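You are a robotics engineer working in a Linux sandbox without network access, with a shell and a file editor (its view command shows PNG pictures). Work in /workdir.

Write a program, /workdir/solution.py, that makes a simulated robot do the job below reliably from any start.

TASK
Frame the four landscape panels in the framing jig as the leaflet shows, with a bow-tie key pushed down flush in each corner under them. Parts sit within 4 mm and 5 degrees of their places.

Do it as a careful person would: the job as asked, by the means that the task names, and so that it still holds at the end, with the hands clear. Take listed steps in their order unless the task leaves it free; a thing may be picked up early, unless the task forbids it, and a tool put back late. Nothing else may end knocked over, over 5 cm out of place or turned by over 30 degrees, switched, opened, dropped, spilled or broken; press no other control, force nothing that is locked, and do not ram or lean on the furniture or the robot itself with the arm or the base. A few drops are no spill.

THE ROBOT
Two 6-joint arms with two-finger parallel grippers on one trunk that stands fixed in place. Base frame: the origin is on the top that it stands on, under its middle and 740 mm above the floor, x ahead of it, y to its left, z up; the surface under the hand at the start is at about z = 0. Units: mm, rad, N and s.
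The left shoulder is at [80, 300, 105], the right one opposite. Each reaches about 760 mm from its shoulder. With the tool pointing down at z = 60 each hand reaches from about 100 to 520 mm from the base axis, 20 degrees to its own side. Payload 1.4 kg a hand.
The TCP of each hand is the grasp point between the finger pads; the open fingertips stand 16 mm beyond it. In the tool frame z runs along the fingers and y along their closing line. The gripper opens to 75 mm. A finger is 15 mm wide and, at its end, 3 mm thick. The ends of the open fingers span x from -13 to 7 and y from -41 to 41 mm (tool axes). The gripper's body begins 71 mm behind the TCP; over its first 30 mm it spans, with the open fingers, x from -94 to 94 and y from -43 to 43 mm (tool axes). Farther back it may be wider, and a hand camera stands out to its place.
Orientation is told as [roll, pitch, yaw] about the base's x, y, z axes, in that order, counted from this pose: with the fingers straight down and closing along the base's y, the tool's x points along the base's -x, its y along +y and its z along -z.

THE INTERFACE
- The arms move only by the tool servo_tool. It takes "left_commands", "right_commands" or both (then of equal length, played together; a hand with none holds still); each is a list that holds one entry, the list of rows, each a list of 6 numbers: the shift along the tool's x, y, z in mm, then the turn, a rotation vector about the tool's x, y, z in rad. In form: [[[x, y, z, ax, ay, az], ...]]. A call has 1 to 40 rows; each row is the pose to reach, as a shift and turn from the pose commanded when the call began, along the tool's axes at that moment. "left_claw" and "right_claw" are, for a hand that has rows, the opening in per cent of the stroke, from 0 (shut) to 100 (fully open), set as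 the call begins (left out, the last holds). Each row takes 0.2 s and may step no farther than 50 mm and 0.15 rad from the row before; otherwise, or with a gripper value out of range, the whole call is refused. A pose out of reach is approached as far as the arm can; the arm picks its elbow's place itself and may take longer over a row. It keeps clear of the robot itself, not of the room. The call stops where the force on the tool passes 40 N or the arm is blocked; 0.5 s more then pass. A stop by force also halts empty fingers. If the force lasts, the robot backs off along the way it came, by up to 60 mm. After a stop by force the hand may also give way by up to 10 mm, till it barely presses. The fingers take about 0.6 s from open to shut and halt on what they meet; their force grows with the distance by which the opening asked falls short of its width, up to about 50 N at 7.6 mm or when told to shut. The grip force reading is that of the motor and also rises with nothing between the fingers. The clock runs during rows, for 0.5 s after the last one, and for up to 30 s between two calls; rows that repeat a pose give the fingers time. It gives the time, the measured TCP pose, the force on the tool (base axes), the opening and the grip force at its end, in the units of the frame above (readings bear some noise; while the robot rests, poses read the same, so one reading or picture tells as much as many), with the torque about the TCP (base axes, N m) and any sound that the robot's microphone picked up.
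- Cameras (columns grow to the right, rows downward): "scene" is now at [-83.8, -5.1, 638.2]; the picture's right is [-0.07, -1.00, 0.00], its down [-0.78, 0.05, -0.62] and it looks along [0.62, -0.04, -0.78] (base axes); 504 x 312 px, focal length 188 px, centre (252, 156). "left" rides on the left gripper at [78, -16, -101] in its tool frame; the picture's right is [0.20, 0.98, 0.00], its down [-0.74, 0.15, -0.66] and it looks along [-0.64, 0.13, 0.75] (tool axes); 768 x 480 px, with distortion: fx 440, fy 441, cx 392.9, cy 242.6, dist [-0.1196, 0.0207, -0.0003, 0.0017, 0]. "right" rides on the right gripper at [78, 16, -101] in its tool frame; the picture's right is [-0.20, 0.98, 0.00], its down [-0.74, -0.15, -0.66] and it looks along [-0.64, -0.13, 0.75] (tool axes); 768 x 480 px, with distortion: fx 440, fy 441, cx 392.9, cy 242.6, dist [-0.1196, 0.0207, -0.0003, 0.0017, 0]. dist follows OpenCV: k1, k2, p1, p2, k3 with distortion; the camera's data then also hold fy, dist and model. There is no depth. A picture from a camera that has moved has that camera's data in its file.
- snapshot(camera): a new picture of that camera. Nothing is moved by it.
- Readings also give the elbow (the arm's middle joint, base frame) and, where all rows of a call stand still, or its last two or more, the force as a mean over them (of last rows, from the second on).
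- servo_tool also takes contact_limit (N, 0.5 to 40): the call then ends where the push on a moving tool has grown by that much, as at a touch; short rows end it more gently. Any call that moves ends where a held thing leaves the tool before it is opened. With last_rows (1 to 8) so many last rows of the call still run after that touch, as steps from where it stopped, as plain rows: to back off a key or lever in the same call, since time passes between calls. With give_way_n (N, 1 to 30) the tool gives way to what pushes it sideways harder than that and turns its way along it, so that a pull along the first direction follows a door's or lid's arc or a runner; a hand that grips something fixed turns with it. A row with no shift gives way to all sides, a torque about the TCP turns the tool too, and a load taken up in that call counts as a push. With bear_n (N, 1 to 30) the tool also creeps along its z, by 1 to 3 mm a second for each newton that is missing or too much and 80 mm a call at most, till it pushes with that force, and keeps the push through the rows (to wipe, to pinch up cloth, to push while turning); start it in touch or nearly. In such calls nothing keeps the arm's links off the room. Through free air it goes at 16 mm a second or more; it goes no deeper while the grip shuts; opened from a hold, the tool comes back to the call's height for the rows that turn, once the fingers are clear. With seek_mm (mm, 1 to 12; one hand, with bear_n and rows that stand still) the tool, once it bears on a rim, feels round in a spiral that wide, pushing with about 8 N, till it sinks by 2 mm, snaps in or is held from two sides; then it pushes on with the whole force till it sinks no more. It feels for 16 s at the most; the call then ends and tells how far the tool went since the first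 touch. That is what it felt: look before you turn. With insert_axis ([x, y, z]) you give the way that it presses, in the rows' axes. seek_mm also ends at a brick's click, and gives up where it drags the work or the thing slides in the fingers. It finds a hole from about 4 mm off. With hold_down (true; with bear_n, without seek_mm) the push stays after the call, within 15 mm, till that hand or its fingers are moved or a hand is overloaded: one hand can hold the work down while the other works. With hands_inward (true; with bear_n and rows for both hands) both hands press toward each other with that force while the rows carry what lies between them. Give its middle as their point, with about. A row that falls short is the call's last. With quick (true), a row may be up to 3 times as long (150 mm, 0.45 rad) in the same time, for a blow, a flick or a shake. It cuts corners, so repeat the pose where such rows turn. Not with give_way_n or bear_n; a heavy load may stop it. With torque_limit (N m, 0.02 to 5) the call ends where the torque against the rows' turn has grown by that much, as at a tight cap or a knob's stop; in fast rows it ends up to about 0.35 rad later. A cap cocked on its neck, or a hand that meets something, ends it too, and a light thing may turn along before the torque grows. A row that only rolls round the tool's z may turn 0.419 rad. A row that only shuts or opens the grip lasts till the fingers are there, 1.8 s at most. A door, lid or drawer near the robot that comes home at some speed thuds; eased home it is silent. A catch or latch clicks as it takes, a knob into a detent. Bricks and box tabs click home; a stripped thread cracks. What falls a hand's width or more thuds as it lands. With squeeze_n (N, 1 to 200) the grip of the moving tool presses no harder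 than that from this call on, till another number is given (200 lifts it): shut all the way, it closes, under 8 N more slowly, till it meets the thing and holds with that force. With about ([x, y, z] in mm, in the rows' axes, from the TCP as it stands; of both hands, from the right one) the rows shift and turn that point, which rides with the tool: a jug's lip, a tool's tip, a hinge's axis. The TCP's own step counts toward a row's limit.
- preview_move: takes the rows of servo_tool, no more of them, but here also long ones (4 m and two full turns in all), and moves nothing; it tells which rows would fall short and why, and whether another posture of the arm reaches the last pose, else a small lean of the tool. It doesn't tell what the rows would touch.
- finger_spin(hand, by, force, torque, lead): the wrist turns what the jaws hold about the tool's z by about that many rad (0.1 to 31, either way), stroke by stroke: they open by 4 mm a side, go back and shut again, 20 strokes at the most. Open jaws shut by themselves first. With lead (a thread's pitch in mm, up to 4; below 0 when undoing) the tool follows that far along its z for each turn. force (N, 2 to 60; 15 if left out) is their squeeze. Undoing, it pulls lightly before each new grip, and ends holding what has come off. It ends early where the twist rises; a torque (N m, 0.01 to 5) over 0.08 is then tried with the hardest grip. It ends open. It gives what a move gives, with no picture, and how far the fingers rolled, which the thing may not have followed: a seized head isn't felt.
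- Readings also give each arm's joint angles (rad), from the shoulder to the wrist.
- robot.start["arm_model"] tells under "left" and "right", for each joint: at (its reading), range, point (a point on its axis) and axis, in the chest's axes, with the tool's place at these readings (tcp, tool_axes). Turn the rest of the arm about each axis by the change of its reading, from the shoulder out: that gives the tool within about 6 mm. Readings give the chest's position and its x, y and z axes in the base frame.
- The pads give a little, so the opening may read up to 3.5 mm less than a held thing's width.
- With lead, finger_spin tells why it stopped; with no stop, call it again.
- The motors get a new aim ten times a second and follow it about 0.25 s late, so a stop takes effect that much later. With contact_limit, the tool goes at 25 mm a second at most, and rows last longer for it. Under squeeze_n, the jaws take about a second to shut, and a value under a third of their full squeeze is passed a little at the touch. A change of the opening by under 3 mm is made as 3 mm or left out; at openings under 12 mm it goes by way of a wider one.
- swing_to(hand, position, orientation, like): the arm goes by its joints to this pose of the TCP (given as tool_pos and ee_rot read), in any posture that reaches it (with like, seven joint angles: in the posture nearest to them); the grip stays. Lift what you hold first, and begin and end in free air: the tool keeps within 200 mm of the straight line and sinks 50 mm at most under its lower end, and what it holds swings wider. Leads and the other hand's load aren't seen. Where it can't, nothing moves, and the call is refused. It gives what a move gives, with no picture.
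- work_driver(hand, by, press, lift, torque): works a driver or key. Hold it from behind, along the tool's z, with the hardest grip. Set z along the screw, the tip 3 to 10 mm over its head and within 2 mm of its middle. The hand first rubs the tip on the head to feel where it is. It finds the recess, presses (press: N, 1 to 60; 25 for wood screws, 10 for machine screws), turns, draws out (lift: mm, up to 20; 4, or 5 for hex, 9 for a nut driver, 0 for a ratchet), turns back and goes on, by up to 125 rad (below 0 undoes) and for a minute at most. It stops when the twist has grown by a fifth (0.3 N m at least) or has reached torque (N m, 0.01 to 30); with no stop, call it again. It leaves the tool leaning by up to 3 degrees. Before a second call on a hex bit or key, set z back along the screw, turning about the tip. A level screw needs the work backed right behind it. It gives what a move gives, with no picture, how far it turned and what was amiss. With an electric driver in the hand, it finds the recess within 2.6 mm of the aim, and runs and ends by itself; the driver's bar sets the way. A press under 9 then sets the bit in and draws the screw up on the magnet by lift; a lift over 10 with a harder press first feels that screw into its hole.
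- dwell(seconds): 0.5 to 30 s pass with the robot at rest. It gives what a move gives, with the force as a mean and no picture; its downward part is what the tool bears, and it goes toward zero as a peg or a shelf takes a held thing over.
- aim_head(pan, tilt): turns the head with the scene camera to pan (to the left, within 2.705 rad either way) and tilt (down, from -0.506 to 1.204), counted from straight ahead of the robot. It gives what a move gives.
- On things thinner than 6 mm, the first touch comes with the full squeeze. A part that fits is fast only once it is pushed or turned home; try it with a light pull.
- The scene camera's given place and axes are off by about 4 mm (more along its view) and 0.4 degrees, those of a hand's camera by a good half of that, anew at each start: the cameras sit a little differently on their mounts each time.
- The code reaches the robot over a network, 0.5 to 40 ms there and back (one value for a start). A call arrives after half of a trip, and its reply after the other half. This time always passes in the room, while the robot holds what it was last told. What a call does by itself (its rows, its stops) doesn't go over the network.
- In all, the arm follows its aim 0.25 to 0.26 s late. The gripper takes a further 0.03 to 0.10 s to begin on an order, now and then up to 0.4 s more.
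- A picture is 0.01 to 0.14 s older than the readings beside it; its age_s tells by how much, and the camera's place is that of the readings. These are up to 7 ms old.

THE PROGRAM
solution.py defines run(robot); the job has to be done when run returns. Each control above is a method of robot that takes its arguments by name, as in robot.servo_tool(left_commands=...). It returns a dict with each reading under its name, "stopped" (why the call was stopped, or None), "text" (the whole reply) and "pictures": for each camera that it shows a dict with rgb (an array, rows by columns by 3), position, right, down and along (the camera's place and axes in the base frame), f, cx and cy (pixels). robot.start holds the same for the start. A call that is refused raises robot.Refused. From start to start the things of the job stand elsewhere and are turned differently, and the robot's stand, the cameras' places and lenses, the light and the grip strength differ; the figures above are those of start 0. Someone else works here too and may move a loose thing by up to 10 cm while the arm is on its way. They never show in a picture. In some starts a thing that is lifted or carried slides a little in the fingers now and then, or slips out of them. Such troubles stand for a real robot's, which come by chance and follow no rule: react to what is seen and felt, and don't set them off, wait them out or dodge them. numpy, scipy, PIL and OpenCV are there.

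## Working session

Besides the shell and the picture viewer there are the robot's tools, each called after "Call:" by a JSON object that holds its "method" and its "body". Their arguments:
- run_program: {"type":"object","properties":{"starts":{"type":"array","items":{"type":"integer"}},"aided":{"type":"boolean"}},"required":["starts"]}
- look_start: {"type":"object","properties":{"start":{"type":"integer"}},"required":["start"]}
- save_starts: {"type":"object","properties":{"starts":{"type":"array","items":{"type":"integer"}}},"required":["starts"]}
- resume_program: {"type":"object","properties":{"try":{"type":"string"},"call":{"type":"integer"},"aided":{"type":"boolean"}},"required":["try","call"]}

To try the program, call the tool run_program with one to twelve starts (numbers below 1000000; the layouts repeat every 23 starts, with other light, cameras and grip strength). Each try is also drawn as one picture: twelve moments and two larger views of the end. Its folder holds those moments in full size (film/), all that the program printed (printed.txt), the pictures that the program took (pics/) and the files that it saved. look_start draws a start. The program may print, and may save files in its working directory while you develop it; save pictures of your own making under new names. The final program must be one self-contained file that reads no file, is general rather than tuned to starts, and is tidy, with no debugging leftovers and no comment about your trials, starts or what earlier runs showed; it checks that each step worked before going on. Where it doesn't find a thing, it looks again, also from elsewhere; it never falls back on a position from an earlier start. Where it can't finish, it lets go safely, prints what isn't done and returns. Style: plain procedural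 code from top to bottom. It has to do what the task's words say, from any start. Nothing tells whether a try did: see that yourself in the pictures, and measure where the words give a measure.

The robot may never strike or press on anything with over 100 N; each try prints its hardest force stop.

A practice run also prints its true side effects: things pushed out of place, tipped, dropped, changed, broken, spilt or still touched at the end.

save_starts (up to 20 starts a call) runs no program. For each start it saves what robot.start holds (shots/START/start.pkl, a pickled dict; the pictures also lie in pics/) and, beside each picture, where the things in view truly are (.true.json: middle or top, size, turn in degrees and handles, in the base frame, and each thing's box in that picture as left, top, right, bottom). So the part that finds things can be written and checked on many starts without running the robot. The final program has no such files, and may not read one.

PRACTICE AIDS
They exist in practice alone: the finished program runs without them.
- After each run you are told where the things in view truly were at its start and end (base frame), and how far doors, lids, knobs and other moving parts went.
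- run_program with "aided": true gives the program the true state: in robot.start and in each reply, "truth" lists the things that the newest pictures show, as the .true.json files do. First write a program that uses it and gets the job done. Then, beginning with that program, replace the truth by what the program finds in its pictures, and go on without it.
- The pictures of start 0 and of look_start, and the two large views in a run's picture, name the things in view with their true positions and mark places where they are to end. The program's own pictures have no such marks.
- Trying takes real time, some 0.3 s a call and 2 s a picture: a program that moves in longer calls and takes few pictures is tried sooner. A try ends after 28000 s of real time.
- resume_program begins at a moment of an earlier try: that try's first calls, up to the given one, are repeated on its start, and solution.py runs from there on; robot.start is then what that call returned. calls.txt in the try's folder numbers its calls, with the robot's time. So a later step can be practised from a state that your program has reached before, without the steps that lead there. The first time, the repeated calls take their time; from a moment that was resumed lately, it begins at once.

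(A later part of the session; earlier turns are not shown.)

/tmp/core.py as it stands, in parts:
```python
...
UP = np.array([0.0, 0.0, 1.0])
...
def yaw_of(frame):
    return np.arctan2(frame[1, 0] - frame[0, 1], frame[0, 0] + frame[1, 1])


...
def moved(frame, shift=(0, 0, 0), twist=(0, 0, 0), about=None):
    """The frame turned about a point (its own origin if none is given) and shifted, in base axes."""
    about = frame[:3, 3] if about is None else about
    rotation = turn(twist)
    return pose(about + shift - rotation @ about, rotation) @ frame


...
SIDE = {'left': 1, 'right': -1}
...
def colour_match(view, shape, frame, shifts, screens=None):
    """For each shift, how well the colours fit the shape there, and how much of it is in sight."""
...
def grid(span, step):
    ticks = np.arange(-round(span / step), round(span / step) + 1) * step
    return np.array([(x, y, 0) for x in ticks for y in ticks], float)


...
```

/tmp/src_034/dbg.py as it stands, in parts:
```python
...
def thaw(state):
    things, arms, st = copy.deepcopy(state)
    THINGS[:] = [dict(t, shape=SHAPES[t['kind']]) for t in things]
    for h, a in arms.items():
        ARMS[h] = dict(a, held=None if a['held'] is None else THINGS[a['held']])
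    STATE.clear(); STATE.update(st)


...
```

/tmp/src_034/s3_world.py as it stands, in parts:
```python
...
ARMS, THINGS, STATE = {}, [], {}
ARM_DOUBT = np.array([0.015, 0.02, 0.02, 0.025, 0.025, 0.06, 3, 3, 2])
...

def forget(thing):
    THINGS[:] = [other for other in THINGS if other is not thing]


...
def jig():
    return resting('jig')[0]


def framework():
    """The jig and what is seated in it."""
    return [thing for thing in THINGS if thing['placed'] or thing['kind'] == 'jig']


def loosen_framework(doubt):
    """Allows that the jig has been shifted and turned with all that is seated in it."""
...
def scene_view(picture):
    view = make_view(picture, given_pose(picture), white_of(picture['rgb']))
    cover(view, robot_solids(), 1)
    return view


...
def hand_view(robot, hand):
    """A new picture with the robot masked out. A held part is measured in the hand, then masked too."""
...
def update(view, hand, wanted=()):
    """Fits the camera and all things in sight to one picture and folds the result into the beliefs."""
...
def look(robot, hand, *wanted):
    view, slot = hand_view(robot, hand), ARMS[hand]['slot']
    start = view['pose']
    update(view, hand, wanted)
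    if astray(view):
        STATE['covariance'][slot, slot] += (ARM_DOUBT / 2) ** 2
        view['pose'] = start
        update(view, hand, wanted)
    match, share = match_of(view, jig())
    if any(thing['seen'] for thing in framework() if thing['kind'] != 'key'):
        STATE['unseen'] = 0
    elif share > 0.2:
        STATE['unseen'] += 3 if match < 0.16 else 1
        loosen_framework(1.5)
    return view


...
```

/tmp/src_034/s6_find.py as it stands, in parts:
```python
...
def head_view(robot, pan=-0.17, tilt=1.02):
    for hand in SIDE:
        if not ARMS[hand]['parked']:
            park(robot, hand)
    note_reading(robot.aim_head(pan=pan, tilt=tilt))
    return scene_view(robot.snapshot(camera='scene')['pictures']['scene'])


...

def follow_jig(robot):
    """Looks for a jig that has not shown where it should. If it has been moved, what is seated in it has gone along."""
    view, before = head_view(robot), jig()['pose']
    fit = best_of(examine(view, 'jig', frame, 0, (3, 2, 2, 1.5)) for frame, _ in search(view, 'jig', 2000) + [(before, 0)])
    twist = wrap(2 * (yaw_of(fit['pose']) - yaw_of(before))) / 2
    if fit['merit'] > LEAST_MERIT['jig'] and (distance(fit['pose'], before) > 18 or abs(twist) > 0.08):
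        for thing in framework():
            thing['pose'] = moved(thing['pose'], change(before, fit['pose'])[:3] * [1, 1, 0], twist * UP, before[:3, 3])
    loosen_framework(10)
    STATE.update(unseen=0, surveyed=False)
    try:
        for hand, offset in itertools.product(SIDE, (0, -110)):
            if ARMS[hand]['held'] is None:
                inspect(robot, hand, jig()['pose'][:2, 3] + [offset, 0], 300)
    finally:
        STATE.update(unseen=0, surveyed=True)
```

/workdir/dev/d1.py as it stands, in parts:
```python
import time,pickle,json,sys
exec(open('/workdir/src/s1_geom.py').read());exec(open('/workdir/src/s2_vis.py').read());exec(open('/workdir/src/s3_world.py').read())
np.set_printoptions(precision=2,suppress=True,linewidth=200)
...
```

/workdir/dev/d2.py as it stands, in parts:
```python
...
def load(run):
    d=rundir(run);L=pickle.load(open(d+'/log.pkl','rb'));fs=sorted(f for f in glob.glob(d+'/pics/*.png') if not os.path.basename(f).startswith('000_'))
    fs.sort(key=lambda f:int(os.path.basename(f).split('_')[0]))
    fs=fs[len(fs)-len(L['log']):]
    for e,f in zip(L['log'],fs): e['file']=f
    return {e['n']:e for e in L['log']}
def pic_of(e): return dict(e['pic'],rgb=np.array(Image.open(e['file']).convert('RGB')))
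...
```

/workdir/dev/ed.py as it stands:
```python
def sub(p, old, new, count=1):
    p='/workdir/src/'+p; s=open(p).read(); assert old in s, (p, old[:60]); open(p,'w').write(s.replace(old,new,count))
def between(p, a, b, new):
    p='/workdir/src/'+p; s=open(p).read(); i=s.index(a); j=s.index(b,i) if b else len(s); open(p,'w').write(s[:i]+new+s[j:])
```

Call:
{"method": "run_program", "body": {"starts": [19,11,18,10,14,3,6,7,8,9,12,21], "aided": true}}

```text
start 19: the program ran to its end; ended at 1107 s after 638 calls; force stops 0; side effects: none; picture: runs/034_start19/film.png
truly, at the start (base frame, mm): framing jig middle [315.0, -150.0, 13.0], turned -90.0 degrees; long frame rail middle [315.0, 66.0, 27.0], turned 0.0 degrees; short frame rail middle [478.0, 201.0, 26.0], turned 128.0 degrees; bow-tie key middle [180.0, 133.0, 16.0], turned -118.0 degrees; bow-tie key middle [140.0, 270.0, 7.0], turned -9.0 degrees; long frame rail middle [315.0, -366.0, 27.0], turned -180.0 degrees; short frame rail middle [433.0, -520.0, 27.0], turned 90.0 degrees; bow-tie key middle [183.0, -480.0, 16.0], turned 15.0 degrees; bow-tie key middle [164.0, -614.0, 16.0], turned -56.0 degrees; green landscape panel middle [350.0, -510.0, 21.0], turned 177.0 degrees; yellow landscape panel middle [261.0, 185.0, 21.0], turned 14.0 degrees; orange landscape panel middle [267.0, -510.0, 21.0], turned -179.0 degrees; blue landscape panel middle [350.0, 210.0, 21.0], turned 3.0 degrees; moulding board middle [315.0, 180.0, 5.0], turned -90.0 degrees; framing leaflet middle [607.0, -281.0, 133.0], turned -85.0 degrees; picture board middle [315.0, -480.0, 5.0], turned -90.0 degrees
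truly, at the end (base frame, mm): framing jig middle [315.0, -150.0, 13.0], turned -90.0 degrees; long frame rail middle [389.0, -151.0, 32.0], turned 90.0 degrees; short frame rail middle [315.0, -31.0, 32.0], turned -180.0 degrees; bow-tie key middle [248.0, -39.0, 24.0], turned -136.0 degrees; long frame rail middle [241.0, -151.0, 32.0], turned -90.0 degrees; short frame rail middle [315.0, -270.0, 32.0], turned 0.0 degrees; bow-tie key middle [248.0, -263.0, 24.0], turned 135.0 degrees; bow-tie key middle [382.0, -263.0, 24.0], turned 43.0 degrees; green landscape panel middle [316.0, -55.0, 44.0], turned -90.0 degrees; yellow landscape panel middle [315.0, -120.0, 44.0], turned -90.0 degrees; orange landscape panel middle [315.0, -183.0, 44.0], turned -90.0 degrees; blue landscape panel middle [316.0, -246.0, 44.0], turned -90.0 degrees; picture board middle [315.0, -480.0, 5.0], turned -90.0 degrees
truly, parts that move: titanium white pail handle turns from -126 (shut) to 126 (open) degrees: 126 at the start, 126 to 126 on the way, 126 at the end
The frame is finished.
sim 1107 s, real 1795 s, calls 638

start 11: the program ran to its end; ended at 884 s after 505 calls; force stops 0; side effects: none; picture: runs/034_start11/film.png
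truly, at the start (base frame, mm): framing jig middle [276.0, -126.0, 13.0], turned 174.0 degrees; long frame rail middle [306.0, 98.0, 27.0], turned 2.0 degrees; short frame rail middle [447.0, 291.0, 27.0], turned -59.0 degrees; bow-tie key middle [178.0, 172.0, 16.0], turned 11.0 degrees; bow-tie key middle [156.0, 269.0, 16.0], turned -22.0 degrees; long frame rail middle [319.0, -318.0, 27.0], turned 177.0 degrees; short frame rail middle [428.0, -478.0, 27.0], turned 87.0 degrees; bow-tie key middle [178.0, -365.0, 16.0], turned 58.0 degrees; bow-tie key middle [203.0, -557.0, 16.0], turned -128.0 degrees; green landscape panel middle [345.0, -463.0, 21.0], turned 174.0 degrees; yellow landscape panel middle [253.0, 240.0, 21.0], turned 1.0 degrees; orange landscape panel middle [216.0, -424.0, 21.0], turned 84.0 degrees; blue landscape panel middle [327.0, 277.0, 21.0], turned 7.0 degrees; moulding board middle [302.0, 212.0, 5.0], turned -88.0 degrees; picture board middle [312.0, -431.0, 5.0], turned -93.0 degrees; paint pail middle [778.0, 357.0, 88.0], turned 12.0 degrees
truly, at the end (base frame, mm): framing jig middle [276.0, -126.0, 13.0], turned 174.0 degrees; long frame rail middle [268.0, -199.0, 32.0], turned -6.0 degrees; short frame rail middle [157.0, -114.0, 32.0], turned -96.0 degrees; long frame rail middle [283.0, -51.0, 32.0], turned 174.0 degrees; short frame rail middle [395.0, -137.0, 32.0], turned 85.0 degrees; green landscape panel middle [181.0, -116.0, 44.0], turned -5.0 degrees; yellow landscape panel middle [244.0, -123.0, 44.0], turned -6.0 degrees; orange landscape panel middle [308.0, -129.0, 44.0], turned -5.0 degrees; blue landscape panel middle [371.0, -136.0, 44.0], turned -5.0 degrees; picture board middle [312.0, -431.0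, 5.0], turned -93.0 degrees
truly, parts that move: titanium white pail handle turns from -126 (shut) to 126 (open) degrees: 126 at the start, 126 to 126 on the way, 126 at the end
The frame is finished.
sim 884 s, real 1365 s, calls 505

start 18: the program ran to its end; ended at 766 s after 435 calls; force stops 0; side effects: none; picture: runs/034_start18/film.png
truly, at the start (base frame, mm): framing jig middle [273.0, -128.0, 13.0], turned 176.0 degrees; long frame rail middle [315.0, 66.0, 27.0], turned 0.0 degrees; short frame rail middle [455.0, 243.0, 27.0], turned -76.0 degrees; bow-tie key middle [210.0, 168.0, 16.0], turned 117.0 degrees; bow-tie key middle [185.0, 251.0, 16.0], turned -2.0 degrees; long frame rail middle [320.0, -356.0, 27.0], turned -178.0 degrees; short frame rail middle [445.0, -505.0, 27.0], turned 92.0 degrees; green landscape panel middle [307.0, -566.0, 21.0], turned 175.0 degrees; yellow landscape panel middle [267.0, 210.0, 21.0], turned -1.0 degrees; orange landscape panel middle [219.0, -484.0, 21.0], turned -171.0 degrees; blue landscape panel middle [350.0, 210.0, 21.0], turned 3.0 degrees; moulding board middle [315.0, 180.0, 5.0], turned -90.0 degrees; framing leaflet middle [600.0, -280.0, 133.0], turned -90.0 degrees; picture board middle [325.0, -470.0, 5.0], turned -88.0 degrees; paint pail middle [778.0, 307.0, 88.0], turned 12.0 degrees; paint pail lid middle [778.0, 307.0, 171.0], turned 12.0 degrees
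truly, at the end (base frame, mm): framing jig middle [273.0, -128.0, 13.0], turned 176.0 degrees; long frame rail middle [268.0, -202.0, 32.0], turned -4.0 degrees; short frame rail middle [154.0, -119.0, 32.0], turned -94.0 degrees; bow-tie key middle [389.0, -69.0, 24.0], turned 133.0 degrees; long frame rail middle [278.0, -54.0, 32.0], turned 176.0 degrees; short frame rail middle [392.0, -137.0, 32.0], turned 86.0 degrees; green landscape panel middle [178.0, -121.0, 44.0], turned -4.0 degrees; yellow landscape panel middle [240.0, -125.0, 44.0], turned -4.0 degrees; orange landscape panel middle [304.0, -131.0, 44.0], turned -4.0 degrees; blue landscape panel middle [368.0, -136.0, 44.0], turned -4.0 degrees; picture board middle [325.0, -470.0, 5.0], turned -88.0 degrees
truly, parts that move: titanium white pail handle turns from -126 (shut) to 126 (open) degrees: 126 at the start, 126 to 126 on the way, 126 at the end
The frame is finished.
sim 766 s, real 1209 s, calls 435

start 10: the program ran to its end; ended at 698 s after 407 calls; force stops 0; side effects: none; picture: runs/034_start10/film.png
truly, at the start (base frame, mm): framing jig middle [315.0, -100.0, 13.0], turned -90.0 degrees; long frame rail middle [315.0, 116.0, 27.0], turned 0.0 degrees; short frame rail middle [484.0, 278.0, 25.0], turned -72.0 degrees; bow-tie key middle [155.0, 17.0, 7.0], turned -163.0 degrees; bow-tie key middle [143.0, 296.0, 7.0], turned -158.0 degrees; long frame rail middle [315.0, -316.0, 27.0], turned -180.0 degrees; short frame rail middle [449.0, -539.0, 27.0], turned -89.0 degrees; bow-tie key middle [147.0, -587.0, 7.0], turned 85.0 degrees; green landscape panel middle [361.0, -437.0, 21.0], turned 2.0 degrees; yellow landscape panel middle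 [269.0, 305.0, 21.0], turned -170.0 degrees; orange landscape panel middle [269.0, -490.0, 21.0], turned -21.0 degrees; blue landscape panel middle [350.0, 260.0, 21.0], turned 3.0 degrees; moulding board middle [315.0, 230.0, 5.0], turned -90.0 degrees; picture board middle [315.0, -430.0, 5.0], turned -90.0 degrees; paint pail middle [778.0, 357.0, 88.0], turned 12.0 degrees; paint pail lid middle [778.0, 357.0, 171.0], turned 12.0 degrees
truly, at the end (base frame, mm): framing jig middle [315.0, -100.0, 13.0], turned -90.0 degrees; long frame rail middle [389.0, -102.0, 32.0], turned 90.0 degrees; short frame rail middle [314.0, 19.0, 32.0], turned 180.0 degrees; bow-tie key middle [124.0, 301.0, 7.0], turned -156.0 degrees; long frame rail middle [240.0, -100.0, 32.0], turned -90.0 degrees; short frame rail middle [314.0, -220.0, 32.0], turned 0.0 degrees; green landscape panel middle [361.0, -437.0, 21.0], turned 2.0 degrees; yellow landscape panel middle [270.0, 306.0, 21.0], turned -174.0 degrees; orange landscape panel middle [269.0, -490.0, 21.0], turned -21.0 degrees; blue landscape panel middle [351.0, 259.0, 21.0], turned 3.0 degrees; picture board middle [315.0, -430.0, 5.0], turned -90.0 degrees
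truly, parts that move: titanium white pail handle turns from -126 (shut) to 126 (open) degrees: 126 at the start, 126 to 126 on the way, 126 at the end
Not placed: 1 x key, 1 x green, 1 x yellow, 1 x orange, 1 x blue
sim 698 s, real 1087 s, calls 407

start 14: the program ran to its end; ended at 1128 s after 642 calls; force stops 0; side effects: none; picture: runs/034_start14/film.png
truly, at the start (base frame, mm): framing jig middle [315.0, -150.0, 13.0], turned -90.0 degrees; long frame rail middle [308.0, 86.0, 27.0], turned -1.0 degrees; short frame rail middle [429.0, 238.0, 27.0], turned 89.0 degrees; bow-tie key middle [98.0, -14.0, 7.0], turned -148.0 degrees; bow-tie key middle [207.0, 224.0, 16.0], turned -150.0 degrees; long frame rail middle [296.0, -393.0, 27.0], turned -175.0 degrees; short frame rail middle [427.0, -535.0, 27.0], turned 95.0 degrees; bow-tie key middle [192.0, -469.0, 16.0], turned -169.0 degrees; bow-tie key middle [165.0, -567.0, 16.0], turned -167.0 degrees; green landscape panel middle [344.0, -533.0, 21.0], turned -178.0 degrees; yellow landscape panel middle [263.0, 231.0, 21.0], turned -2.0 degrees; orange landscape panel middle [251.0, -588.0, 21.0], turned 175.0 degrees; blue landscape panel middle [346.0, 230.0, 21.0], turned 2.0 degrees; moulding board middle [311.0, 200.0, 5.0], turned -91.0 degrees; framing leaflet middle [615.0, -299.0, 133.0], turned -93.0 degrees; picture board middle [306.0, -506.0, 5.0], turned -85.0 degrees
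truly, at the end (base frame, mm): framing jig middle [315.0, -150.0, 13.0], turned -90.0 degrees; long frame rail middle [390.0, -150.0, 32.0], turned 90.0 degrees; short frame rail middle [314.0, -30.0, 32.0], turned -180.0 degrees; long frame rail middle [242.0, -150.0, 32.0], turned -89.0 degrees; short frame rail middle [317.0, -269.0, 32.0], turned 0.0 degrees; green landscape panel middle [316.0, -55.0, 44.0], turned -90.0 degrees; yellow landscape panel middle [316.0, -118.0, 44.0], turned -89.0 degrees; orange landscape panel middle [316.0, -182.0, 44.0], turned -89.0 degrees; blue landscape panel middle [316.0, -246.0, 44.0], turned -89.0 degrees; picture board middle [306.0, -506.0, 5.0], turned -85.0 degrees
truly, parts that move: titanium white pail handle turns from -126 (shut) to 126 (open) degrees: 126 at the start, 126 to 126 on the way, 126 at the end
The frame is finished.
sim 1128 s, real 1830 s, calls 642

start 3: the program ran to its end; ended at 712 s after 420 calls; force stops 0; side effects: none; picture: runs/034_start3/film.png
truly, at the start (base frame, mm): framing jig middle [315.0, -150.0, 13.0], turned -90.0 degrees; long frame rail middle [315.0, 66.0, 27.0], turned 0.0 degrees; short frame rail middle [433.0, 220.0, 27.0], turned 90.0 degrees; bow-tie key middle [124.0, -29.0, 7.0], turned 63.0 degrees; bow-tie key middle [254.0, 356.0, 7.0], turned 0.0 degrees; long frame rail middle [315.0, -366.0, 27.0], turned 180.0 degrees; short frame rail middle [444.0, -585.0, 27.0], turned 79.0 degrees; bow-tie key middle [316.0, -615.0, 16.0], turned 42.0 degrees; bow-tie key middle [166.0, -590.0, 16.0], turned 126.0 degrees; green landscape panel middle [350.0, -510.0, 21.0], turned 177.0 degrees; yellow landscape panel middle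 [267.0, 210.0, 21.0], turned -1.0 degrees; orange landscape panel middle [222.0, -480.0, 21.0], turned -41.0 degrees; blue landscape panel middle [350.0, 210.0, 21.0], turned 3.0 degrees; moulding board middle [315.0, 180.0, 5.0], turned -90.0 degrees; framing leaflet middle [613.0, -330.0, 133.0], turned -87.0 degrees; picture board middle [315.0, -480.0, 5.0], turned -90.0 degrees
truly, at the end (base frame, mm): framing jig middle [315.0, -150.0, 13.0], turned -90.0 degrees; long frame rail middle [389.0, -151.0, 32.0], turned 90.0 degrees; short frame rail middle [314.0, -31.0, 32.0], turned -180.0 degrees; bow-tie key middle [247.0, -38.0, 24.0], turned 48.0 degrees; long frame rail middle [240.0, -151.0, 32.0], turned -90.0 degrees; short frame rail middle [314.0, -270.0, 32.0], turned 0.0 degrees; bow-tie key middle [247.0, -263.0, 24.0], turned 135.0 degrees; green landscape panel middle [315.0, -55.0, 44.0], turned -90.0 degrees; yellow landscape panel middle [315.0, -118.0, 44.0], turned -90.0 degrees; orange landscape panel middle [314.0, -182.0, 44.0], turned -90.0 degrees; blue landscape panel middle [314.0, -246.0, 44.0], turned -90.0 degrees; picture board middle [315.0, -480.0, 5.0], turned -90.0 degrees
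truly, parts that move: titanium white pail handle turns from -126 (shut) to 126 (open) degrees: 126 at the start, 126 to 126 on the way, 126 at the end
The frame is finished.
sim 712 s, real 1124 s, calls 420

start 6: the program ran to its end; ended at 1956 s after 1092 calls; force stops 0; side effects: none; picture: runs/034_start6/film.png
truly, at the start (base frame, mm): framing jig middle [315.0, -150.0, 13.0], turned -90.0 degrees; long frame rail middle [315.0, 66.0, 27.0], turned 0.0 degrees; short frame rail middle [424.0, 253.0, 27.0], turned -90.0 degrees; bow-tie key middle [131.0, -39.0, 7.0], turned 109.0 degrees; bow-tie key middle [169.0, 305.0, 16.0], turned 138.0 degrees; long frame rail middle [322.0, -377.0, 27.0], turned 178.0 degrees; short frame rail middle [454.0, -529.0, 27.0], turned 88.0 degrees; bow-tie key middle [141.0, -625.0, 7.0], turned -15.0 degrees; green landscape panel middle [351.0, -522.0, 21.0], turned 175.0 degrees; yellow landscape panel middle [250.0, 241.0, 21.0], turned -179.0 degrees; orange landscape panel middle [274.0, -555.0, 21.0], turned 2.0 degrees; blue landscape panel middle [350.0, 210.0, 21.0], turned 3.0 degrees; moulding board middle [315.0, 180.0, 5.0], turned -90.0 degrees; framing leaflet middle [606.0, -303.0, 133.0], turned -92.0 degrees; picture board middle [317.0, -491.0, 5.0], turned -92.0 degrees; paint pail middle [778.0, 307.0, 88.0], turned 12.0 degrees
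truly, at the end (base frame, mm): framing jig middle [315.0, -150.0, 13.0], turned -90.0 degrees; long frame rail middle [390.0, -149.0, 32.0], turned 90.0 degrees; short frame rail middle [316.0, -30.0, 32.0], turned -180.0 degrees; bow-tie key middle [140.0, -5.0, 7.0], turned -176.0 degrees; bow-tie key middle [169.0, 305.0, 16.0], turned 138.0 degrees; long frame rail middle [240.0, -148.0, 32.0], turned -90.0 degrees; short frame rail middle [314.0, -266.0, 32.0], turned 0.0 degrees; bow-tie key middle [322.0, -77.0, 21.0], turned 148.0 degrees; green landscape panel middle [352.0, -522.0, 21.0], turned 175.0 degrees; yellow landscape panel middle [250.0, 241.0, 21.0], turned -179.0 degrees; orange landscape panel middle [291.0, -567.0, 21.0], turned -1.0 degrees; blue landscape panel middle [350.0, 210.0, 21.0], turned 3.0 degrees; picture board middle [318.0, -491.0, 5.0], turned -92.0 degrees
truly, parts that move: titanium white pail handle turns from -126 (shut) to 126 (open) degrees: 126 at the start, 126 to 126 on the way, 126 at the end
Not placed: 2 x key, 1 x green, 1 x yellow, 1 x orange, 1 x blue
sim 1956 s, real 2797 s, calls 1092

start 7: the program ran to its end; ended at 1073 s after 549 calls; force stops 0; side effects: none; picture: runs/034_start7/film.png
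truly, at the start (base frame, mm): framing jig middle [315.0, -100.0, 13.0], turned -90.0 degrees; long frame rail middle [324.0, 118.0, 27.0], turned 4.0 degrees; short frame rail middle [432.0, 279.0, 27.0], turned 94.0 degrees; bow-tie key middle [132.0, 40.0, 7.0], turned -54.0 degrees; bow-tie key middle [187.0, 344.0, 16.0], turned -90.0 degrees; long frame rail middle [318.0, -323.0, 27.0], turned -177.0 degrees; short frame rail middle [443.0, -471.0, 27.0], turned 93.0 degrees; bow-tie key middle [346.0, -588.0, 13.0], turned 114.0 degrees; bow-tie key middle [143.0, -509.0, 7.0], turned 95.0 degrees; green landscape panel middle [363.0, -446.0, 21.0], turned 170.0 degrees; yellow landscape panel middle [267.0, 259.0, 21.0], turned 3.0 degrees; orange landscape panel middle [276.0, -469.0, 21.0], turned -176.0 degrees; blue landscape panel middle [350.0, 264.0, 21.0], turned 7.0 degrees; moulding board middle [317.0, 232.0, 5.0], turned -86.0 degrees; picture board middle [323.0, -437.0, 5.0], turned -87.0 degrees; paint pail middle [778.0, 357.0, 88.0], turned 12.0 degrees
truly, at the end (base frame, mm): framing jig middle [316.0, -99.0, 13.0], turned -90.0 degrees; long frame rail middle [391.0, -101.0, 32.0], turned 90.0 degrees; short frame rail middle [320.0, 20.0, 32.0], turned 180.0 degrees; bow-tie key middle [371.0, 71.0, 7.0], turned -172.0 degrees; long frame rail middle [242.0, -97.0, 32.0], turned -91.0 degrees; short frame rail middle [314.0, -217.0, 32.0], turned -1.0 degrees; bow-tie key middle [469.0, -206.0, 7.0], turned 5.0 degrees; bow-tie key middle [203.0, 68.0, 15.0], turned -86.0 degrees; green landscape panel middle [350.0, -60.0, 46.0], turned -44.0 degrees; yellow landscape panel middle [267.0, 259.0, 21.0], turned 3.0 degrees;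 orange landscape panel middle [276.0, -469.0, 21.0], turned -176.0 degrees; blue landscape panel middle [350.0, 264.0, 21.0], turned 7.0 degrees; moulding board middle [317.0, 232.0, 5.0], turned -86.0 degrees; framing leaflet middle [612.0, -229.0, 133.0], turned -93.0 degrees; picture board middle [323.0, -436.0, 5.0], turned -87.0 degrees
truly, parts that move: titanium white pail handle turns from -126 (shut) to 126 (open) degrees: 126 at the start, 126 to 126 on the way, 126 at the end
Not placed: 1 x green, 1 x yellow, 1 x orange, 1 x blue
sim 1073 s, real 1882 s, calls 549

start 8: the program ran to its end; ended at 761 s after 443 calls; force stops 0; side effects: none; picture: runs/034_start8/film.png
truly, at the start (base frame, mm): framing jig middle [315.0, -150.0, 13.0], turned -90.0 degrees; long frame rail middle [310.0, 88.0, 27.0], turned -2.0 degrees; short frame rail middle [487.0, 279.0, 25.0], turned -62.0 degrees; bow-tie key middle [164.0, 15.0, 7.0], turned 148.0 degrees; bow-tie key middle [212.0, 305.0, 16.0], turned -149.0 degrees; long frame rail middle [315.0, -366.0, 27.0], turned 180.0 degrees; short frame rail middle [492.0, -553.0, 25.0], turned -3.0 degrees; bow-tie key middle [161.0, -463.0, 16.0], turned 33.0 degrees; bow-tie key middle [119.0, -597.0, 7.0], turned -11.0 degrees; green landscape panel middle [350.0, -510.0, 21.0], turned 177.0 degrees; yellow landscape panel middle [267.0, 234.0, 21.0], turned -3.0 degrees; orange landscape panel middle [248.0, -628.0, 21.0], turned 165.0 degrees; blue landscape panel middle [350.0, 231.0, 21.0], turned 1.0 degrees; moulding board middle [314.0, 202.0, 5.0], turned -92.0 degrees; framing leaflet middle [627.0, -292.0, 133.0], turned -91.0 degrees; picture board middle [315.0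, -480.0, 5.0], turned -90.0 degrees
truly, at the end (base frame, mm): framing jig middle [315.0, -150.0, 13.0], turned -90.0 degrees; long frame rail middle [389.0, -150.0, 32.0], turned 90.0 degrees; short frame rail middle [314.0, -30.0, 32.0], turned 180.0 degrees; bow-tie key middle [382.0, -262.0, 24.0], turned 43.0 degrees; long frame rail middle [240.0, -149.0, 32.0], turned -90.0 degrees; short frame rail middle [315.0, -269.0, 32.0], turned 0.0 degrees; bow-tie key middle [248.0, -262.0, 24.0], turned 133.0 degrees; green landscape panel middle [316.0, -54.0, 44.0], turned -90.0 degrees; yellow landscape panel middle [315.0, -118.0, 44.0], turned -90.0 degrees; orange landscape panel middle [314.0, -182.0, 44.0], turned -90.0 degrees; blue landscape panel middle [315.0, -245.0, 44.0], turned -90.0 degrees; picture board middle [315.0, -480.0, 5.0], turned -90.0 degrees
truly, parts that move: titanium white pail handle turns from -126 (shut) to 126 (open) degrees: 126 at the start, 126 to 126 on the way, 126 at the end
The frame is finished.
sim 761 s, real 1142 s, calls 443

start 9: the program ran to its end; ended at 1672 s after 909 calls; force stops 0; side effects: none; picture: runs/034_start9/film.png
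truly, at the start (base frame, mm): framing jig middle [315.0, -150.0, 13.0], turned -90.0 degrees; long frame rail middle [315.0, 66.0, 27.0], turned 0.0 degrees; short frame rail middle [491.0, 215.0, 24.0], turned -135.0 degrees; bow-tie key middle [143.0, -40.0, 7.0], turned -18.0 degrees; bow-tie key middle [165.0, 306.0, 16.0], turned -179.0 degrees; long frame rail middle [315.0, -366.0, 27.0], turned -180.0 degrees; short frame rail middle [442.0, -556.0, 27.0], turned -76.0 degrees; bow-tie key middle [153.0, -475.0, 13.0], turned 24.0 degrees; bow-tie key middle [196.0, -600.0, 16.0], turned -7.0 degrees; green landscape panel middle [350.0, -510.0, 21.0], turned 177.0 degrees; yellow landscape panel middle [249.0, 197.0, 21.0], turned 171.0 degrees; orange landscape panel middle [267.0, -510.0, 21.0], turned -179.0 degrees; blue landscape panel middle [350.0, 210.0, 21.0], turned 3.0 degrees; moulding board middle [315.0, 180.0, 5.0], turned -90.0 degrees; framing leaflet middle [600.0, -311.0, 133.0], turned -90.0 degrees; picture board middle [315.0, -480.0, 5.0], turned -90.0 degrees
truly, at the end (base frame, mm): framing jig middle [315.0, -150.0, 13.0], turned -90.0 degrees; long frame rail middle [390.0, -149.0, 32.0], turned 90.0 degrees; short frame rail middle [84.0, 3.0, 18.0], turned 91.0 degrees; bow-tie key middle [143.0, -40.0, 7.0], turned -18.0 degrees; bow-tie key middle [165.0, 306.0, 16.0], turned -179.0 degrees; long frame rail middle [241.0, -156.0, 32.0], turned -90.0 degrees; short frame rail middle [322.0, -395.0, 27.0], turned -179.0 degrees; bow-tie key middle [152.0, -475.0, 13.0], turned 24.0 degrees; bow-tie key middle [196.0, -600.0, 16.0], turned -7.0 degrees; green landscape panel middle [350.0, -510.0, 21.0], turned 177.0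 degrees; yellow landscape panel middle [249.0, 197.0, 21.0], turned 171.0 degrees; orange landscape panel middle [267.0, -510.0, 21.0], turned -179.0 degrees; blue landscape panel middle [350.0, 210.0, 21.0], turned 3.0 degrees; picture board middle [315.0, -480.0, 5.0], turned -90.0 degrees
truly, parts that move: titanium white pail handle turns from -126 (shut) to 126 (open) degrees: 126 at the start, 126 to 126 on the way, 126 at the end
Not placed: 2 x short, 4 x key, 1 x green, 1 x yellow, 1 x orange, 1 x blue
sim 1672 s, real 2736 s, calls 909

start 12: the program ran to its end; ended at 863 s after 494 calls; force stops 0; side effects: none; picture: runs/034_start12/film.png
truly, at the start (base frame, mm): framing jig middle [315.0, -100.0, 13.0], turned -90.0 degrees; long frame rail middle [430.0, 130.0, 27.0], turned -178.0 degrees; short frame rail middle [481.0, 302.0, 25.0], turned 89.0 degrees; bow-tie key middle [151.0, 46.0, 7.0], turned 69.0 degrees; bow-tie key middle [167.0, 300.0, 16.0], turned 3.0 degrees; long frame rail middle [315.0, -316.0, 27.0], turned -180.0 degrees; short frame rail middle [451.0, -471.0, 27.0], turned 90.0 degrees; bow-tie key middle [206.0, -418.0, 16.0], turned 73.0 degrees; bow-tie key middle [142.0, -484.0, 7.0], turned -40.0 degrees; green landscape panel middle [350.0, -460.0, 21.0], turned 177.0 degrees; yellow landscape panel middle [267.0, 260.0, 21.0], turned -1.0 degrees; orange landscape panel middle [267.0, -460.0, 21.0], turned -179.0 degrees; blue landscape panel middle [350.0, 260.0, 21.0], turned 3.0 degrees; moulding board middle [315.0, 230.0, 5.0], turned -90.0 degrees; picture board middle [315.0, -430.0, 5.0], turned -90.0 degrees; paint pail middle [778.0, 357.0, 88.0], turned 12.0 degrees
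truly, at the end (base frame, mm): framing jig middle [315.0, -100.0, 13.0], turned -90.0 degrees; long frame rail middle [390.0, -101.0, 32.0], turned 90.0 degrees; short frame rail middle [315.0, 19.0, 32.0], turned -180.0 degrees; bow-tie key middle [383.0, -213.0, 24.0], turned -137.0 degrees; long frame rail middle [241.0, -101.0, 32.0], turned -90.0 degrees; short frame rail middle [316.0, -220.0, 32.0], turned 0.0 degrees; bow-tie key middle [248.0, 11.0, 24.0], turned 45.0 degrees; green landscape panel middle [315.0, -6.0, 44.0], turned -90.0 degrees; yellow landscape panel middle [315.0, -69.0, 44.0], turned -90.0 degrees; orange landscape panel middle [316.0, -132.0, 44.0], turned -90.0 degrees; blue landscape panel middle [316.0, -196.0, 44.0], turned -90.0 degrees; picture board middle [315.0, -430.0, 5.0], turned -90.0 degrees
truly, parts that move: titanium white pail handle turns from -126 (shut) to 126 (open) degrees: 126 at the start, 126 to 126 on the way, 126 at the end
The frame is finished.
sim 863 s, real 1351 s, calls 494

start 21: the program ran to its end; ended at 1070 s after 607 calls; force stops 0; side effects: none; picture: runs/034_start21/film.png
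truly, at the start (base frame, mm): framing jig middle [315.0, -150.0, 13.0], turned -90.0 degrees; long frame rail middle [315.0, 66.0, 27.0], turned 0.0 degrees; short frame rail middle [476.0, 213.0, 26.0], turned 118.0 degrees; bow-tie key middle [201.0, 113.0, 16.0], turned 13.0 degrees; bow-tie key middle [163.0, 291.0, 16.0], turned 174.0 degrees; long frame rail middle [325.0, -389.0, 27.0], turned 178.0 degrees; short frame rail middle [436.0, -547.0, 27.0], turned 88.0 degrees; bow-tie key middle [172.0, -514.0, 16.0], turned 129.0 degrees; bow-tie key middle [45.0, -551.0, 7.0], turned -7.0 degrees; green landscape panel middle [367.0, -552.0, 21.0], turned 179.0 degrees; yellow landscape panel middle [267.0, 210.0, 21.0], turned -1.0 degrees; orange landscape panel middle [277.0, -573.0, 21.0], turned -13.0 degrees; blue landscape panel middle [350.0, 210.0, 21.0], turned 3.0 degrees; moulding board middle [315.0, 180.0, 5.0], turned -90.0 degrees; framing leaflet middle [611.0, -280.0, 133.0], turned -91.0 degrees; picture board middle [320.0, -502.0, 5.0], turned -92.0 degrees
truly, at the end (base frame, mm): framing jig middle [315.0, -150.0, 13.0], turned -90.0 degrees; long frame rail middle [389.0, -150.0, 32.0], turned 90.0 degrees; short frame rail middle [314.0, -30.0, 32.0], turned 180.0 degrees; long frame rail middle [240.0, -150.0, 32.0], turned -90.0 degrees; short frame rail middle [314.0, -269.0, 32.0], turned 0.0 degrees; green landscape panel middle [315.0, -54.0, 44.0], turned -90.0 degrees; yellow landscape panel middle [315.0, -118.0, 44.0], turned -90.0 degrees; orange landscape panel middle [314.0, -182.0, 44.0], turned -90.0 degrees; blue landscape panel middle [314.0, -245.0, 44.0], turned -90.0 degrees; picture board middle [320.0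, -502.0, 5.0], turned -92.0 degrees
truly, parts that move: titanium white pail handle turns from -126 (shut) to 126 (open) degrees: 126 at the start, 126 to 126 on the way, 126 at the end
The frame is finished.
sim 1070 s, real 1725 s, calls 607
```

```bash
cd /workdir; W=1500 python3 dev/ev.py 034 | cut -c1-1500
```

```text
034_start10 78:lo(318,-317)R9 =1#58 114:lo(312,116)R26 =2#100 173:sh(453,-539)R17 =1#145 240:sh(476,279)L0 =1#148 251:sh(477,279)L0 =2#173 285:ke(153,17)R26 =1#215 368:ke(151,-590)R0 =2#247 426:ke(168,-412)R17 =3#278 !NOWAYx2 488:ke(137,301)L32>relay !UNSEEN !the left arm fell short of a pose 515:ke(136,298)L32>relay !REGAIN !UNSEEN 530:ke(136,297)L32>relay !REGAIN !MISS 556:ke(137,299)L32>relay !REGAINx2 !MISS 587:ke(137,299)L32>relay !REGAINx2 !MISS 615:ke(137,299)L32>relay =3#360 !NOWAYx21 !the key parts could not all be placed !Not placed: 1 x key, 1 x green, 1 x yellow, 1 x orange, 1 x blue
034_start11 79:lo(317,-319)R9 =1#67 129:lo(303,100)R17 =2#111 190:sh(446,296)L17 =1#157 263:sh(428,-478)R0 =2#190 320:ke(178,175)R26 =1#222 375:ke(202,-559)R26 =2#252 426:ke(154,274)L32>relay !the left arm fell short of a pose 440:ke(152,273)L23>relay !REGAIN =2#281 473:ke(110,75)L26 =3#320 543:ke(176,-366)R11>relay =3#325 567:ke(173,-365)R11>relay =3#348 603:ke(135,50)R17 =4#381 661:gr(343,-463)R9 =1#404 696:ye(251,244)L17 =1#432 749:or(212,-423)R9>relay =0#451 786:or(261,123)L26 =1#474 830:bl(329,281)L34 =1#503 !FINISHED
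034_start12 80:lo(308,-316)R9 =1#62 123:lo(429,130)L34 !MISS 198:lo(389,-100)R9 =2#134 245:sh(446,-474)R0 =1#181 314:sh(480,304)L9 =1#184 325:sh(477,301)L9 =2#232 391:ke(150,47)R26 =1#265 457:ke(201,-418)R9 =2#296 507:ke(136,-483)R17 =3#326 560:ke(167,302)L23>relay =3#347 598:ke(131,-10)R26 =4#377 663:gr(344,-463)R9 =1#399 693:ye(267,259)L17 =1#426 740:or(261,-461)R9 =1#451 781:bl(351,261)L9>relay =0#470 816:bl(136,-51)R9 =1#492 !FINISHED
034_start14 88:lo(289,-396)R9 =1#77 156:lo(299,85)R26 =2#125 225:sh(424,238)L9 =1#159 281:sh(422,-538)R9 =2#206 357:ke(186,-472)R26 =1#236 407:ke(157,-583)R26 =2#270 466:ke(199,223)R26 =3#304 !NOWAY 525:ke(90,-13)L40>relay =3#330 574:ke(131,-1)R9 =4#367 645:gr(337,-537)R9 =1#389 !FAKE shift [26.86 -2.59 0. ] 677:ye(254,232)R34 !PEGS 755:ye(162,-42)R0 !PEGS 824:ye(107,-101)L26 !PEGS 927:ye(108,-101)R9 =1#560 992:or(243,-589)R9 =1#594 1046:bl(339,231)R34 =0#596 1049:bl(362,235)R34 =1#640 !FINISHED
034_start18 81:lo(312,-362)R9 =1#60 123:lo(311,65)R17 =2#90 162:sh(454,242)L17 =1#122 215:sh(436,-510)R9 =2#164 282:ke(208,169)R26 =1#201 346:ke(183,253)R34 =2#258 450:ke(174,-612)R26 =2#260 462:ke(175,-612)R26 =3#297 525:ke(142,-507)R26 =4#328 578:gr(298,-569)R9 =1#355 622:ye(264,210)L17 =1#381 666:or(209,-486)R9 =1#405 708:bl(349,208)L34 =1#433 !FINISHED
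034_start19 77:lo(318,-361)R9 =1#57 112:lo(313,71)R17 =2#105 183:sh(473,210)L17 =1#152 258:sh(439,-515)R9 =2#179 304:ke(170,-614)R26 =1#212 361:ke(177,136)L9 =2#248 427:ke(188,-479)R9 =3#281 489:ke(135,275)L32>relay =3#302 527:ke(120,-8)R26 !REGAIN =4#337 596:gr(357,-506)R9 =1#357 !FAKE shift [-29.72 -19.57 0. ] 622:ye(256,190)R34 !PEGS 715:ye(265,75)L34 =0#416 732:ye(265,91)L34 !PEGS 812:ye(237,153)L0 =0#468 826:ye(237,146)L0 =0#510 895:ye(287,-132)R0 =0#513 910:ye(316,-130)R9 !UNSEEN 925:ye(316,-129)R0 !PEGS 988:ye(110,-71)R0 =1#583 1021:or(272,-507)R9 =0#585 1025:or(261,-517)R9 =1#607 1053:bl(340,198)R34 =0#609 1057:bl(293,201)R34 !REGAIN =1#636 !FINISHED
034_start21 81:lo(329,-390)R9 !SLIP 100:lo(252,-147)L26 =1#100 191:lo(318,66)R17 =2#130 246:sh(485,213)L26 =0#133 258:sh(552,172)L34 =0#135 264:sh(549,172)L34 =1#165 311:sh(441,-550)R9 =1#216 392:sh(317,-272)R9 =2#242 425:ke(208,112)R26 =1#273 479:ke(175,-518)R26 =2#304 532:ke(43,-555)R0 =3#335 586:ke(168,294)R34 !MISS 628:ke(167,290)R34 !NOTCH 784:ke(163,4)R0 =4#471 835:gr(371,-557)R9 =1#492 865:ye(272,211)R34 =1#518 903:or(280,-576)R9>relay =0#536 933:or(110,-101)R9 =1#560 971:bl(356,211)R34 !SLIP 1016:bl(352,197)R26 =1#605 !FINISHED
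034_start3 80:lo(314,-367)R9 =1#66 128:lo(311,68)R26 =2#94 168:sh(431,222)L17 =1#127 222:sh(444,-586)R0 =2#175 299:ke(120,-29)R26 =1#206 354:ke(252,362)L9 =2#236 410:ke(164,-592)R26 =3#272 477:ke(317,-616)R9 =4#312 546:gr(349,-512)R9 =1#334 578:ye(265,210)R34 =1#362 620:or(220,-481)R9 =1#387 656:bl(349,213)R34 =1#418 !FINISHED
034_start6 79:lo(325,-373)R9 =1#56 112:lo(312,71)R17 =2#83 150:sh(419,261)L9 =1#128 222:sh(459,-524)R9 =2#161 !FAKE shift [-47. -29.66 0. ] 278:ke(283,-449)R26 =1#192 336:ke(147,-626)R9 !REGAIN !the jig does not show where it was !FOLLOW [ 176. -413.] 398:ke(159,1)R34 !NOTCH 570:ke(110,0)R34 =2#336 625:ke(126,-33)L26>relay =2#358 672:ke(135,-0)R17 !NOTCH 837:ke(135,-0)R34 !NOTCH 992:ke(135,3)R17 !NOTCH 1152:ke(136,1)L9>relay =2#603 1196:ke(135,0)R9>relay =2#624 1240:ke(135,2)L9>relay =2#647 1285:ke(135,1)R9>relay =2#667 1326:ke(135,1)L9>relay =2#688 1370:ke(135,1)L9>relay =2#707 1396:ke(135,1)L9>relay =2#727 1425:ke(135,1)L9>relay =2#752 1462:ke(134,1)L9>relay =2#771 1488:ke(134,2)L9>relay =2#793 1520:ke(134,1)L9>relay =2#812 1546:ke(134,1)L9>relay =2#834 1577:ke(134,3)L9>relay =2#855 1607:ke(134,1)L9>relay =2#873 1630:ke(135,1)L9>relay =2#894 1662:ke(134,-0)L9>relay =2#916 1694:ke(135,1)L9>relay =2#937 1723:ke(135,2)L9>relay =2#957 1753:ke(133,2)L9>relay =2#980 1787:ke(135,1)L9>relay =2#1002 1818:ke(134,0)L9>relay =2#1025 1852:ke(134,1)L9>relay =2#1045 1881:ke(134,1)L9>relay =2#1068 1915:ke(134,2)L9>relay =2#1090 !the key parts could not all be placed !Not placed: 2 x key, 1 x green, 1 x yellow, 1 x orange, 1 x blue
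034_start7 82:lo(320,-321)R9 =1#60 122:lo(329,120)R26 =2#86 158:sh(438,283)L9 =1#133 232:sh(446,-470)R0 =2#159 !FAKE shift [-24.26 38.18 0. ] 275:ke(145,-507)R26 !REGAINx2 =1#206 361:ke(135,46)L26 !REGAIN =2#251 452:ke(192,357)L26 !the jig does not show where it was !FOLLOW [ 399. -130.] 573:ke(160,-0)R26 =3#342 !NOWAY 654:ke(338,-588)R127>relay =3#346 662:ke(342,-581)R26 !REGAINx3 !the right arm fell short of a pose !REGAIN !FOLLOW [ 435. -121.] !NOWAY 810:ke(104,-4)R34 =4#445 892:gr(362,-443)R9 !PEGS 960:gr(160,3)R34 =0#534 1033:gr(376,-52)R34 =0#536 1045:gr(360,-64)R34 =0#540 1058:gr(360,-67)R26 !UNSEEN !there is no way for the right armx9 !the green parts could not all be placed !there is no way for the right arm !Not placed: 1 x green, 1 x yellow, 1 x orange, 1 x blue
034_start8 79:lo(308,-368)R9 =1#74 141:lo(301,83)R17 =2#101 179:sh(486,-555)R34 =1#147 248:sh(477,279)L17>relay =1#167 285:sh(136,-77)R9 =2#194 336:ke(113,-600)R26 =1#224 391:ke(157,12)R26 =2#257 444:ke(155,-466)R9 =3#290 495:ke(203,306)L0 =4#330 567:gr(345,-512)R9 =1#353 606:ye(260,233)L9 =1#384 661:or(240,-633)R9 =1#411 708:bl(343,230)R34 =1#441 !FINISHED
034_start9 88:lo(321,-367)R9 =1#70 144:lo(327,67)R17 =2#99 !FAKE shift [ 32.07 -19.19 0. ] 184:sh(447,-560)R17 !NODOWN 284:sh(491,214)L17 !UNSEEN 305:sh(504,213)L34 !NODOWN 388:sh(286,77)R26 =0#214 409:sh(320,73)R26 !NODOWN 484:sh(335,78)L17 =0#264 501:sh(299,78)L17 !NODOWN 580:sh(96,-137)R9 !the right arm fell short of a pose !REGAIN 656:sh(130,-94)R9 !NODOWN 740:sh(110,-124)R9 !NODOWN 820:sh(132,-121)R34 !NODOWN 902:sh(186,-198)L26 !NODOWN 997:sh(136,90)R17 !NODOWN 1092:sh(110,-24)R0 !the right arm fell short of a pose !REGAIN 1166:sh(313,72)R34 !NODOWN 1257:sh(110,102)R34 !NODOWN 1334:sh(391,-402)R9 !NODOWN 1414:sh(106,-128)R0 !NODOWN 1495:sh(336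,-399)R34 !NODOWN 1575:sh(109,-74)L17 !NODOWN !the short parts could not all be placed !Not placed: 2 x short, 4 x key, 1 x green, 1 x yellow, 1 x orange, 1 x
```

```bash
cd /workdir; cat > /tmp/e.py <<'E'
exec(open('/workdir/dev/ed.py').read())
between('s6_find.py', 'def follow_jig(', "    STATE.update(unseen=0, surveyed=False)", '''def framework_motion(view):
    """The shift and twist at which the jig and what is seated in it fit the picture best; none unless that is clearly better."""
    centre, parts = jig()['pose'][:3, 3], [thing for thing in framework() if thing['kind'] != 'key']

    def best(shifts, twists):
        merits = np.array([np.mean([colour_match(view, thing['shape'], moved(thing['pose'], twist=twist * UP, about=centre), shifts)[0]
                                    for thing in parts], axis=0) for twist in twists])
        row, column = np.unravel_index(merits.argmax(), merits.shape)
        return merits[row, column], shifts[column], twists[row]
    _, shift, twist = best(grid(120, 6), np.linspace(-0.5, 0.5, 21))
    merit, shift, twist = best(shift + grid(6, 2), twist + np.linspace(-0.04, 0.04, 5))
    return (shift, twist) if merit > best(grid(12, 2), np.linspace(-0.04, 0.04, 5))[0] + 0.05 else (np.zeros(3), 0.0)


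def follow_jig(robot):
    """Looks anew for a jig that may have been moved, first with the head camera and then from close by."""
    centre = jig()['pose'][:3, 3]
    shift, twist = framework_motion(head_view(robot))
    for thing in framework():
        thing['pose'] = moved(thing['pose'], shift, twist * UP, centre)
    loosen_framework(10)
    for hand in SIDE:
        loosen_arm(hand)
''')
sub('s3_world.py', '''def forget(thing):''', '''def loosen_arm(hand):
    slot = ARMS[hand]['slot']
    STATE['covariance'][slot, slot] += (ARM_DOUBT / 2) ** 2


def forget(thing):''')
sub('s3_world.py', '''    view, slot = hand_view(robot, hand), ARMS[hand]['slot']
''', '''    view = hand_view(robot, hand)
''')
sub('s3_world.py', '''        STATE['covariance'][slot, slot] += (ARM_DOUBT / 2) ** 2
        view''', '''        loosen_arm(hand)
        view''')
E
python3 /tmp/e.py; ./build.sh; cat > /tmp/t.py <<'E'
exec(open('/workdir/dev/d2.py').read())
for run in sys.argv[1:]:
    L=load(run)
    for n in [n for n,e in L.items() if e['camera']=='scene'][:3]:
        thaw(L[n]['state']); view=scene_view(pic_of(L[n]))
        tr=[u for u in L[n]['truth'] if u['name']=='framing jig'][0]
        if n<20:
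            thaw([e for m,e in L.items() if m>20][0]['state'])
            print(run,'unmoved',framework_motion(view))
            jig()['pose']=moved(jig()['pose'],[60,-45,0],[0,0,0.2])
        t0=time.time(); s,t=framework_motion(view)
        print(run,n,len(framework()),'was',jig()['pose'][:2,3],'now',(jig()['pose'][:3,3]+s)[:2],'yaw %.0f'%np.degrees(yaw_of(jig()['pose'])+t),'true',tr['centre'][:2],tr['yaw'],'%.1fs'%(time.time()-t0))
E
(python3 /tmp/t.py 034_start6 034_start19 034_start11 > /tmp/a.txt & python3 /tmp/t.py 034_start7 034_start12 034_start8 > /tmp/b.txt; wait; cat /tmp/a.txt /tmp/b.txt)
```

```text
2339 solution.py
034_start6 unmoved (array([0., 0., 0.]), 0.0)
034_start6 6 1 was [ 371.65 -192.38] now [ 317.65 -148.38] yaw 89 true [315.0, -150.0] -90.0 0.5s
034_start6 216 6 was [ 267.21 -175.07] now [ 315.21 -149.07] yaw 90 true [315.0, -150.0] -90.0 2.4s
034_start19 unmoved (array([0., 0., 0.]), 0.0)
034_start19 6 1 was [ 368.17 -194.06] now [ 308.17 -144.06] yaw 90 true [315.0, -150.0] -90.0 0.5s
034_start11 unmoved (array([0., 0., 0.]), 0.0)
034_start11 6 1 was [ 339.08 -169.67] now [ 281.08 -127.67] yaw -186 true [276.0, -126.0] 174.0 0.5s
034_start7 unmoved (array([0., 0., 0.]), 0.0)
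034_start7 6 1 was [ 378.21 -142.76] now [ 316.21 -100.76] yaw 90 true [315.0, -100.0] -90.0 0.5s
034_start7 292 7 was [295.71 -58.09] now [ 315.71 -102.09] yaw 91 true [315.0, -100.0] -90.0 2.3s
034_start7 387 8 was [ 392.55 -129.36] now [312.55 -99.36] yaw 88 true [316.0, -99.0] -90.0 2.2s
034_start12 unmoved (array([0., 0., 0.]), 0.0)
034_start12 6 1 was [ 377.59 -142.29] now [ 319.59 -100.29] yaw 90 true [315.0, -100.0] -90.0 0.5s
034_start8 unmoved (array([0., 0., 0.]), 0.0)
034_start8 6 1 was [ 375.3  -196.37] now [ 323.3  -146.37] yaw 90 true [315.0, -150.0] -90.0 0.5s
```

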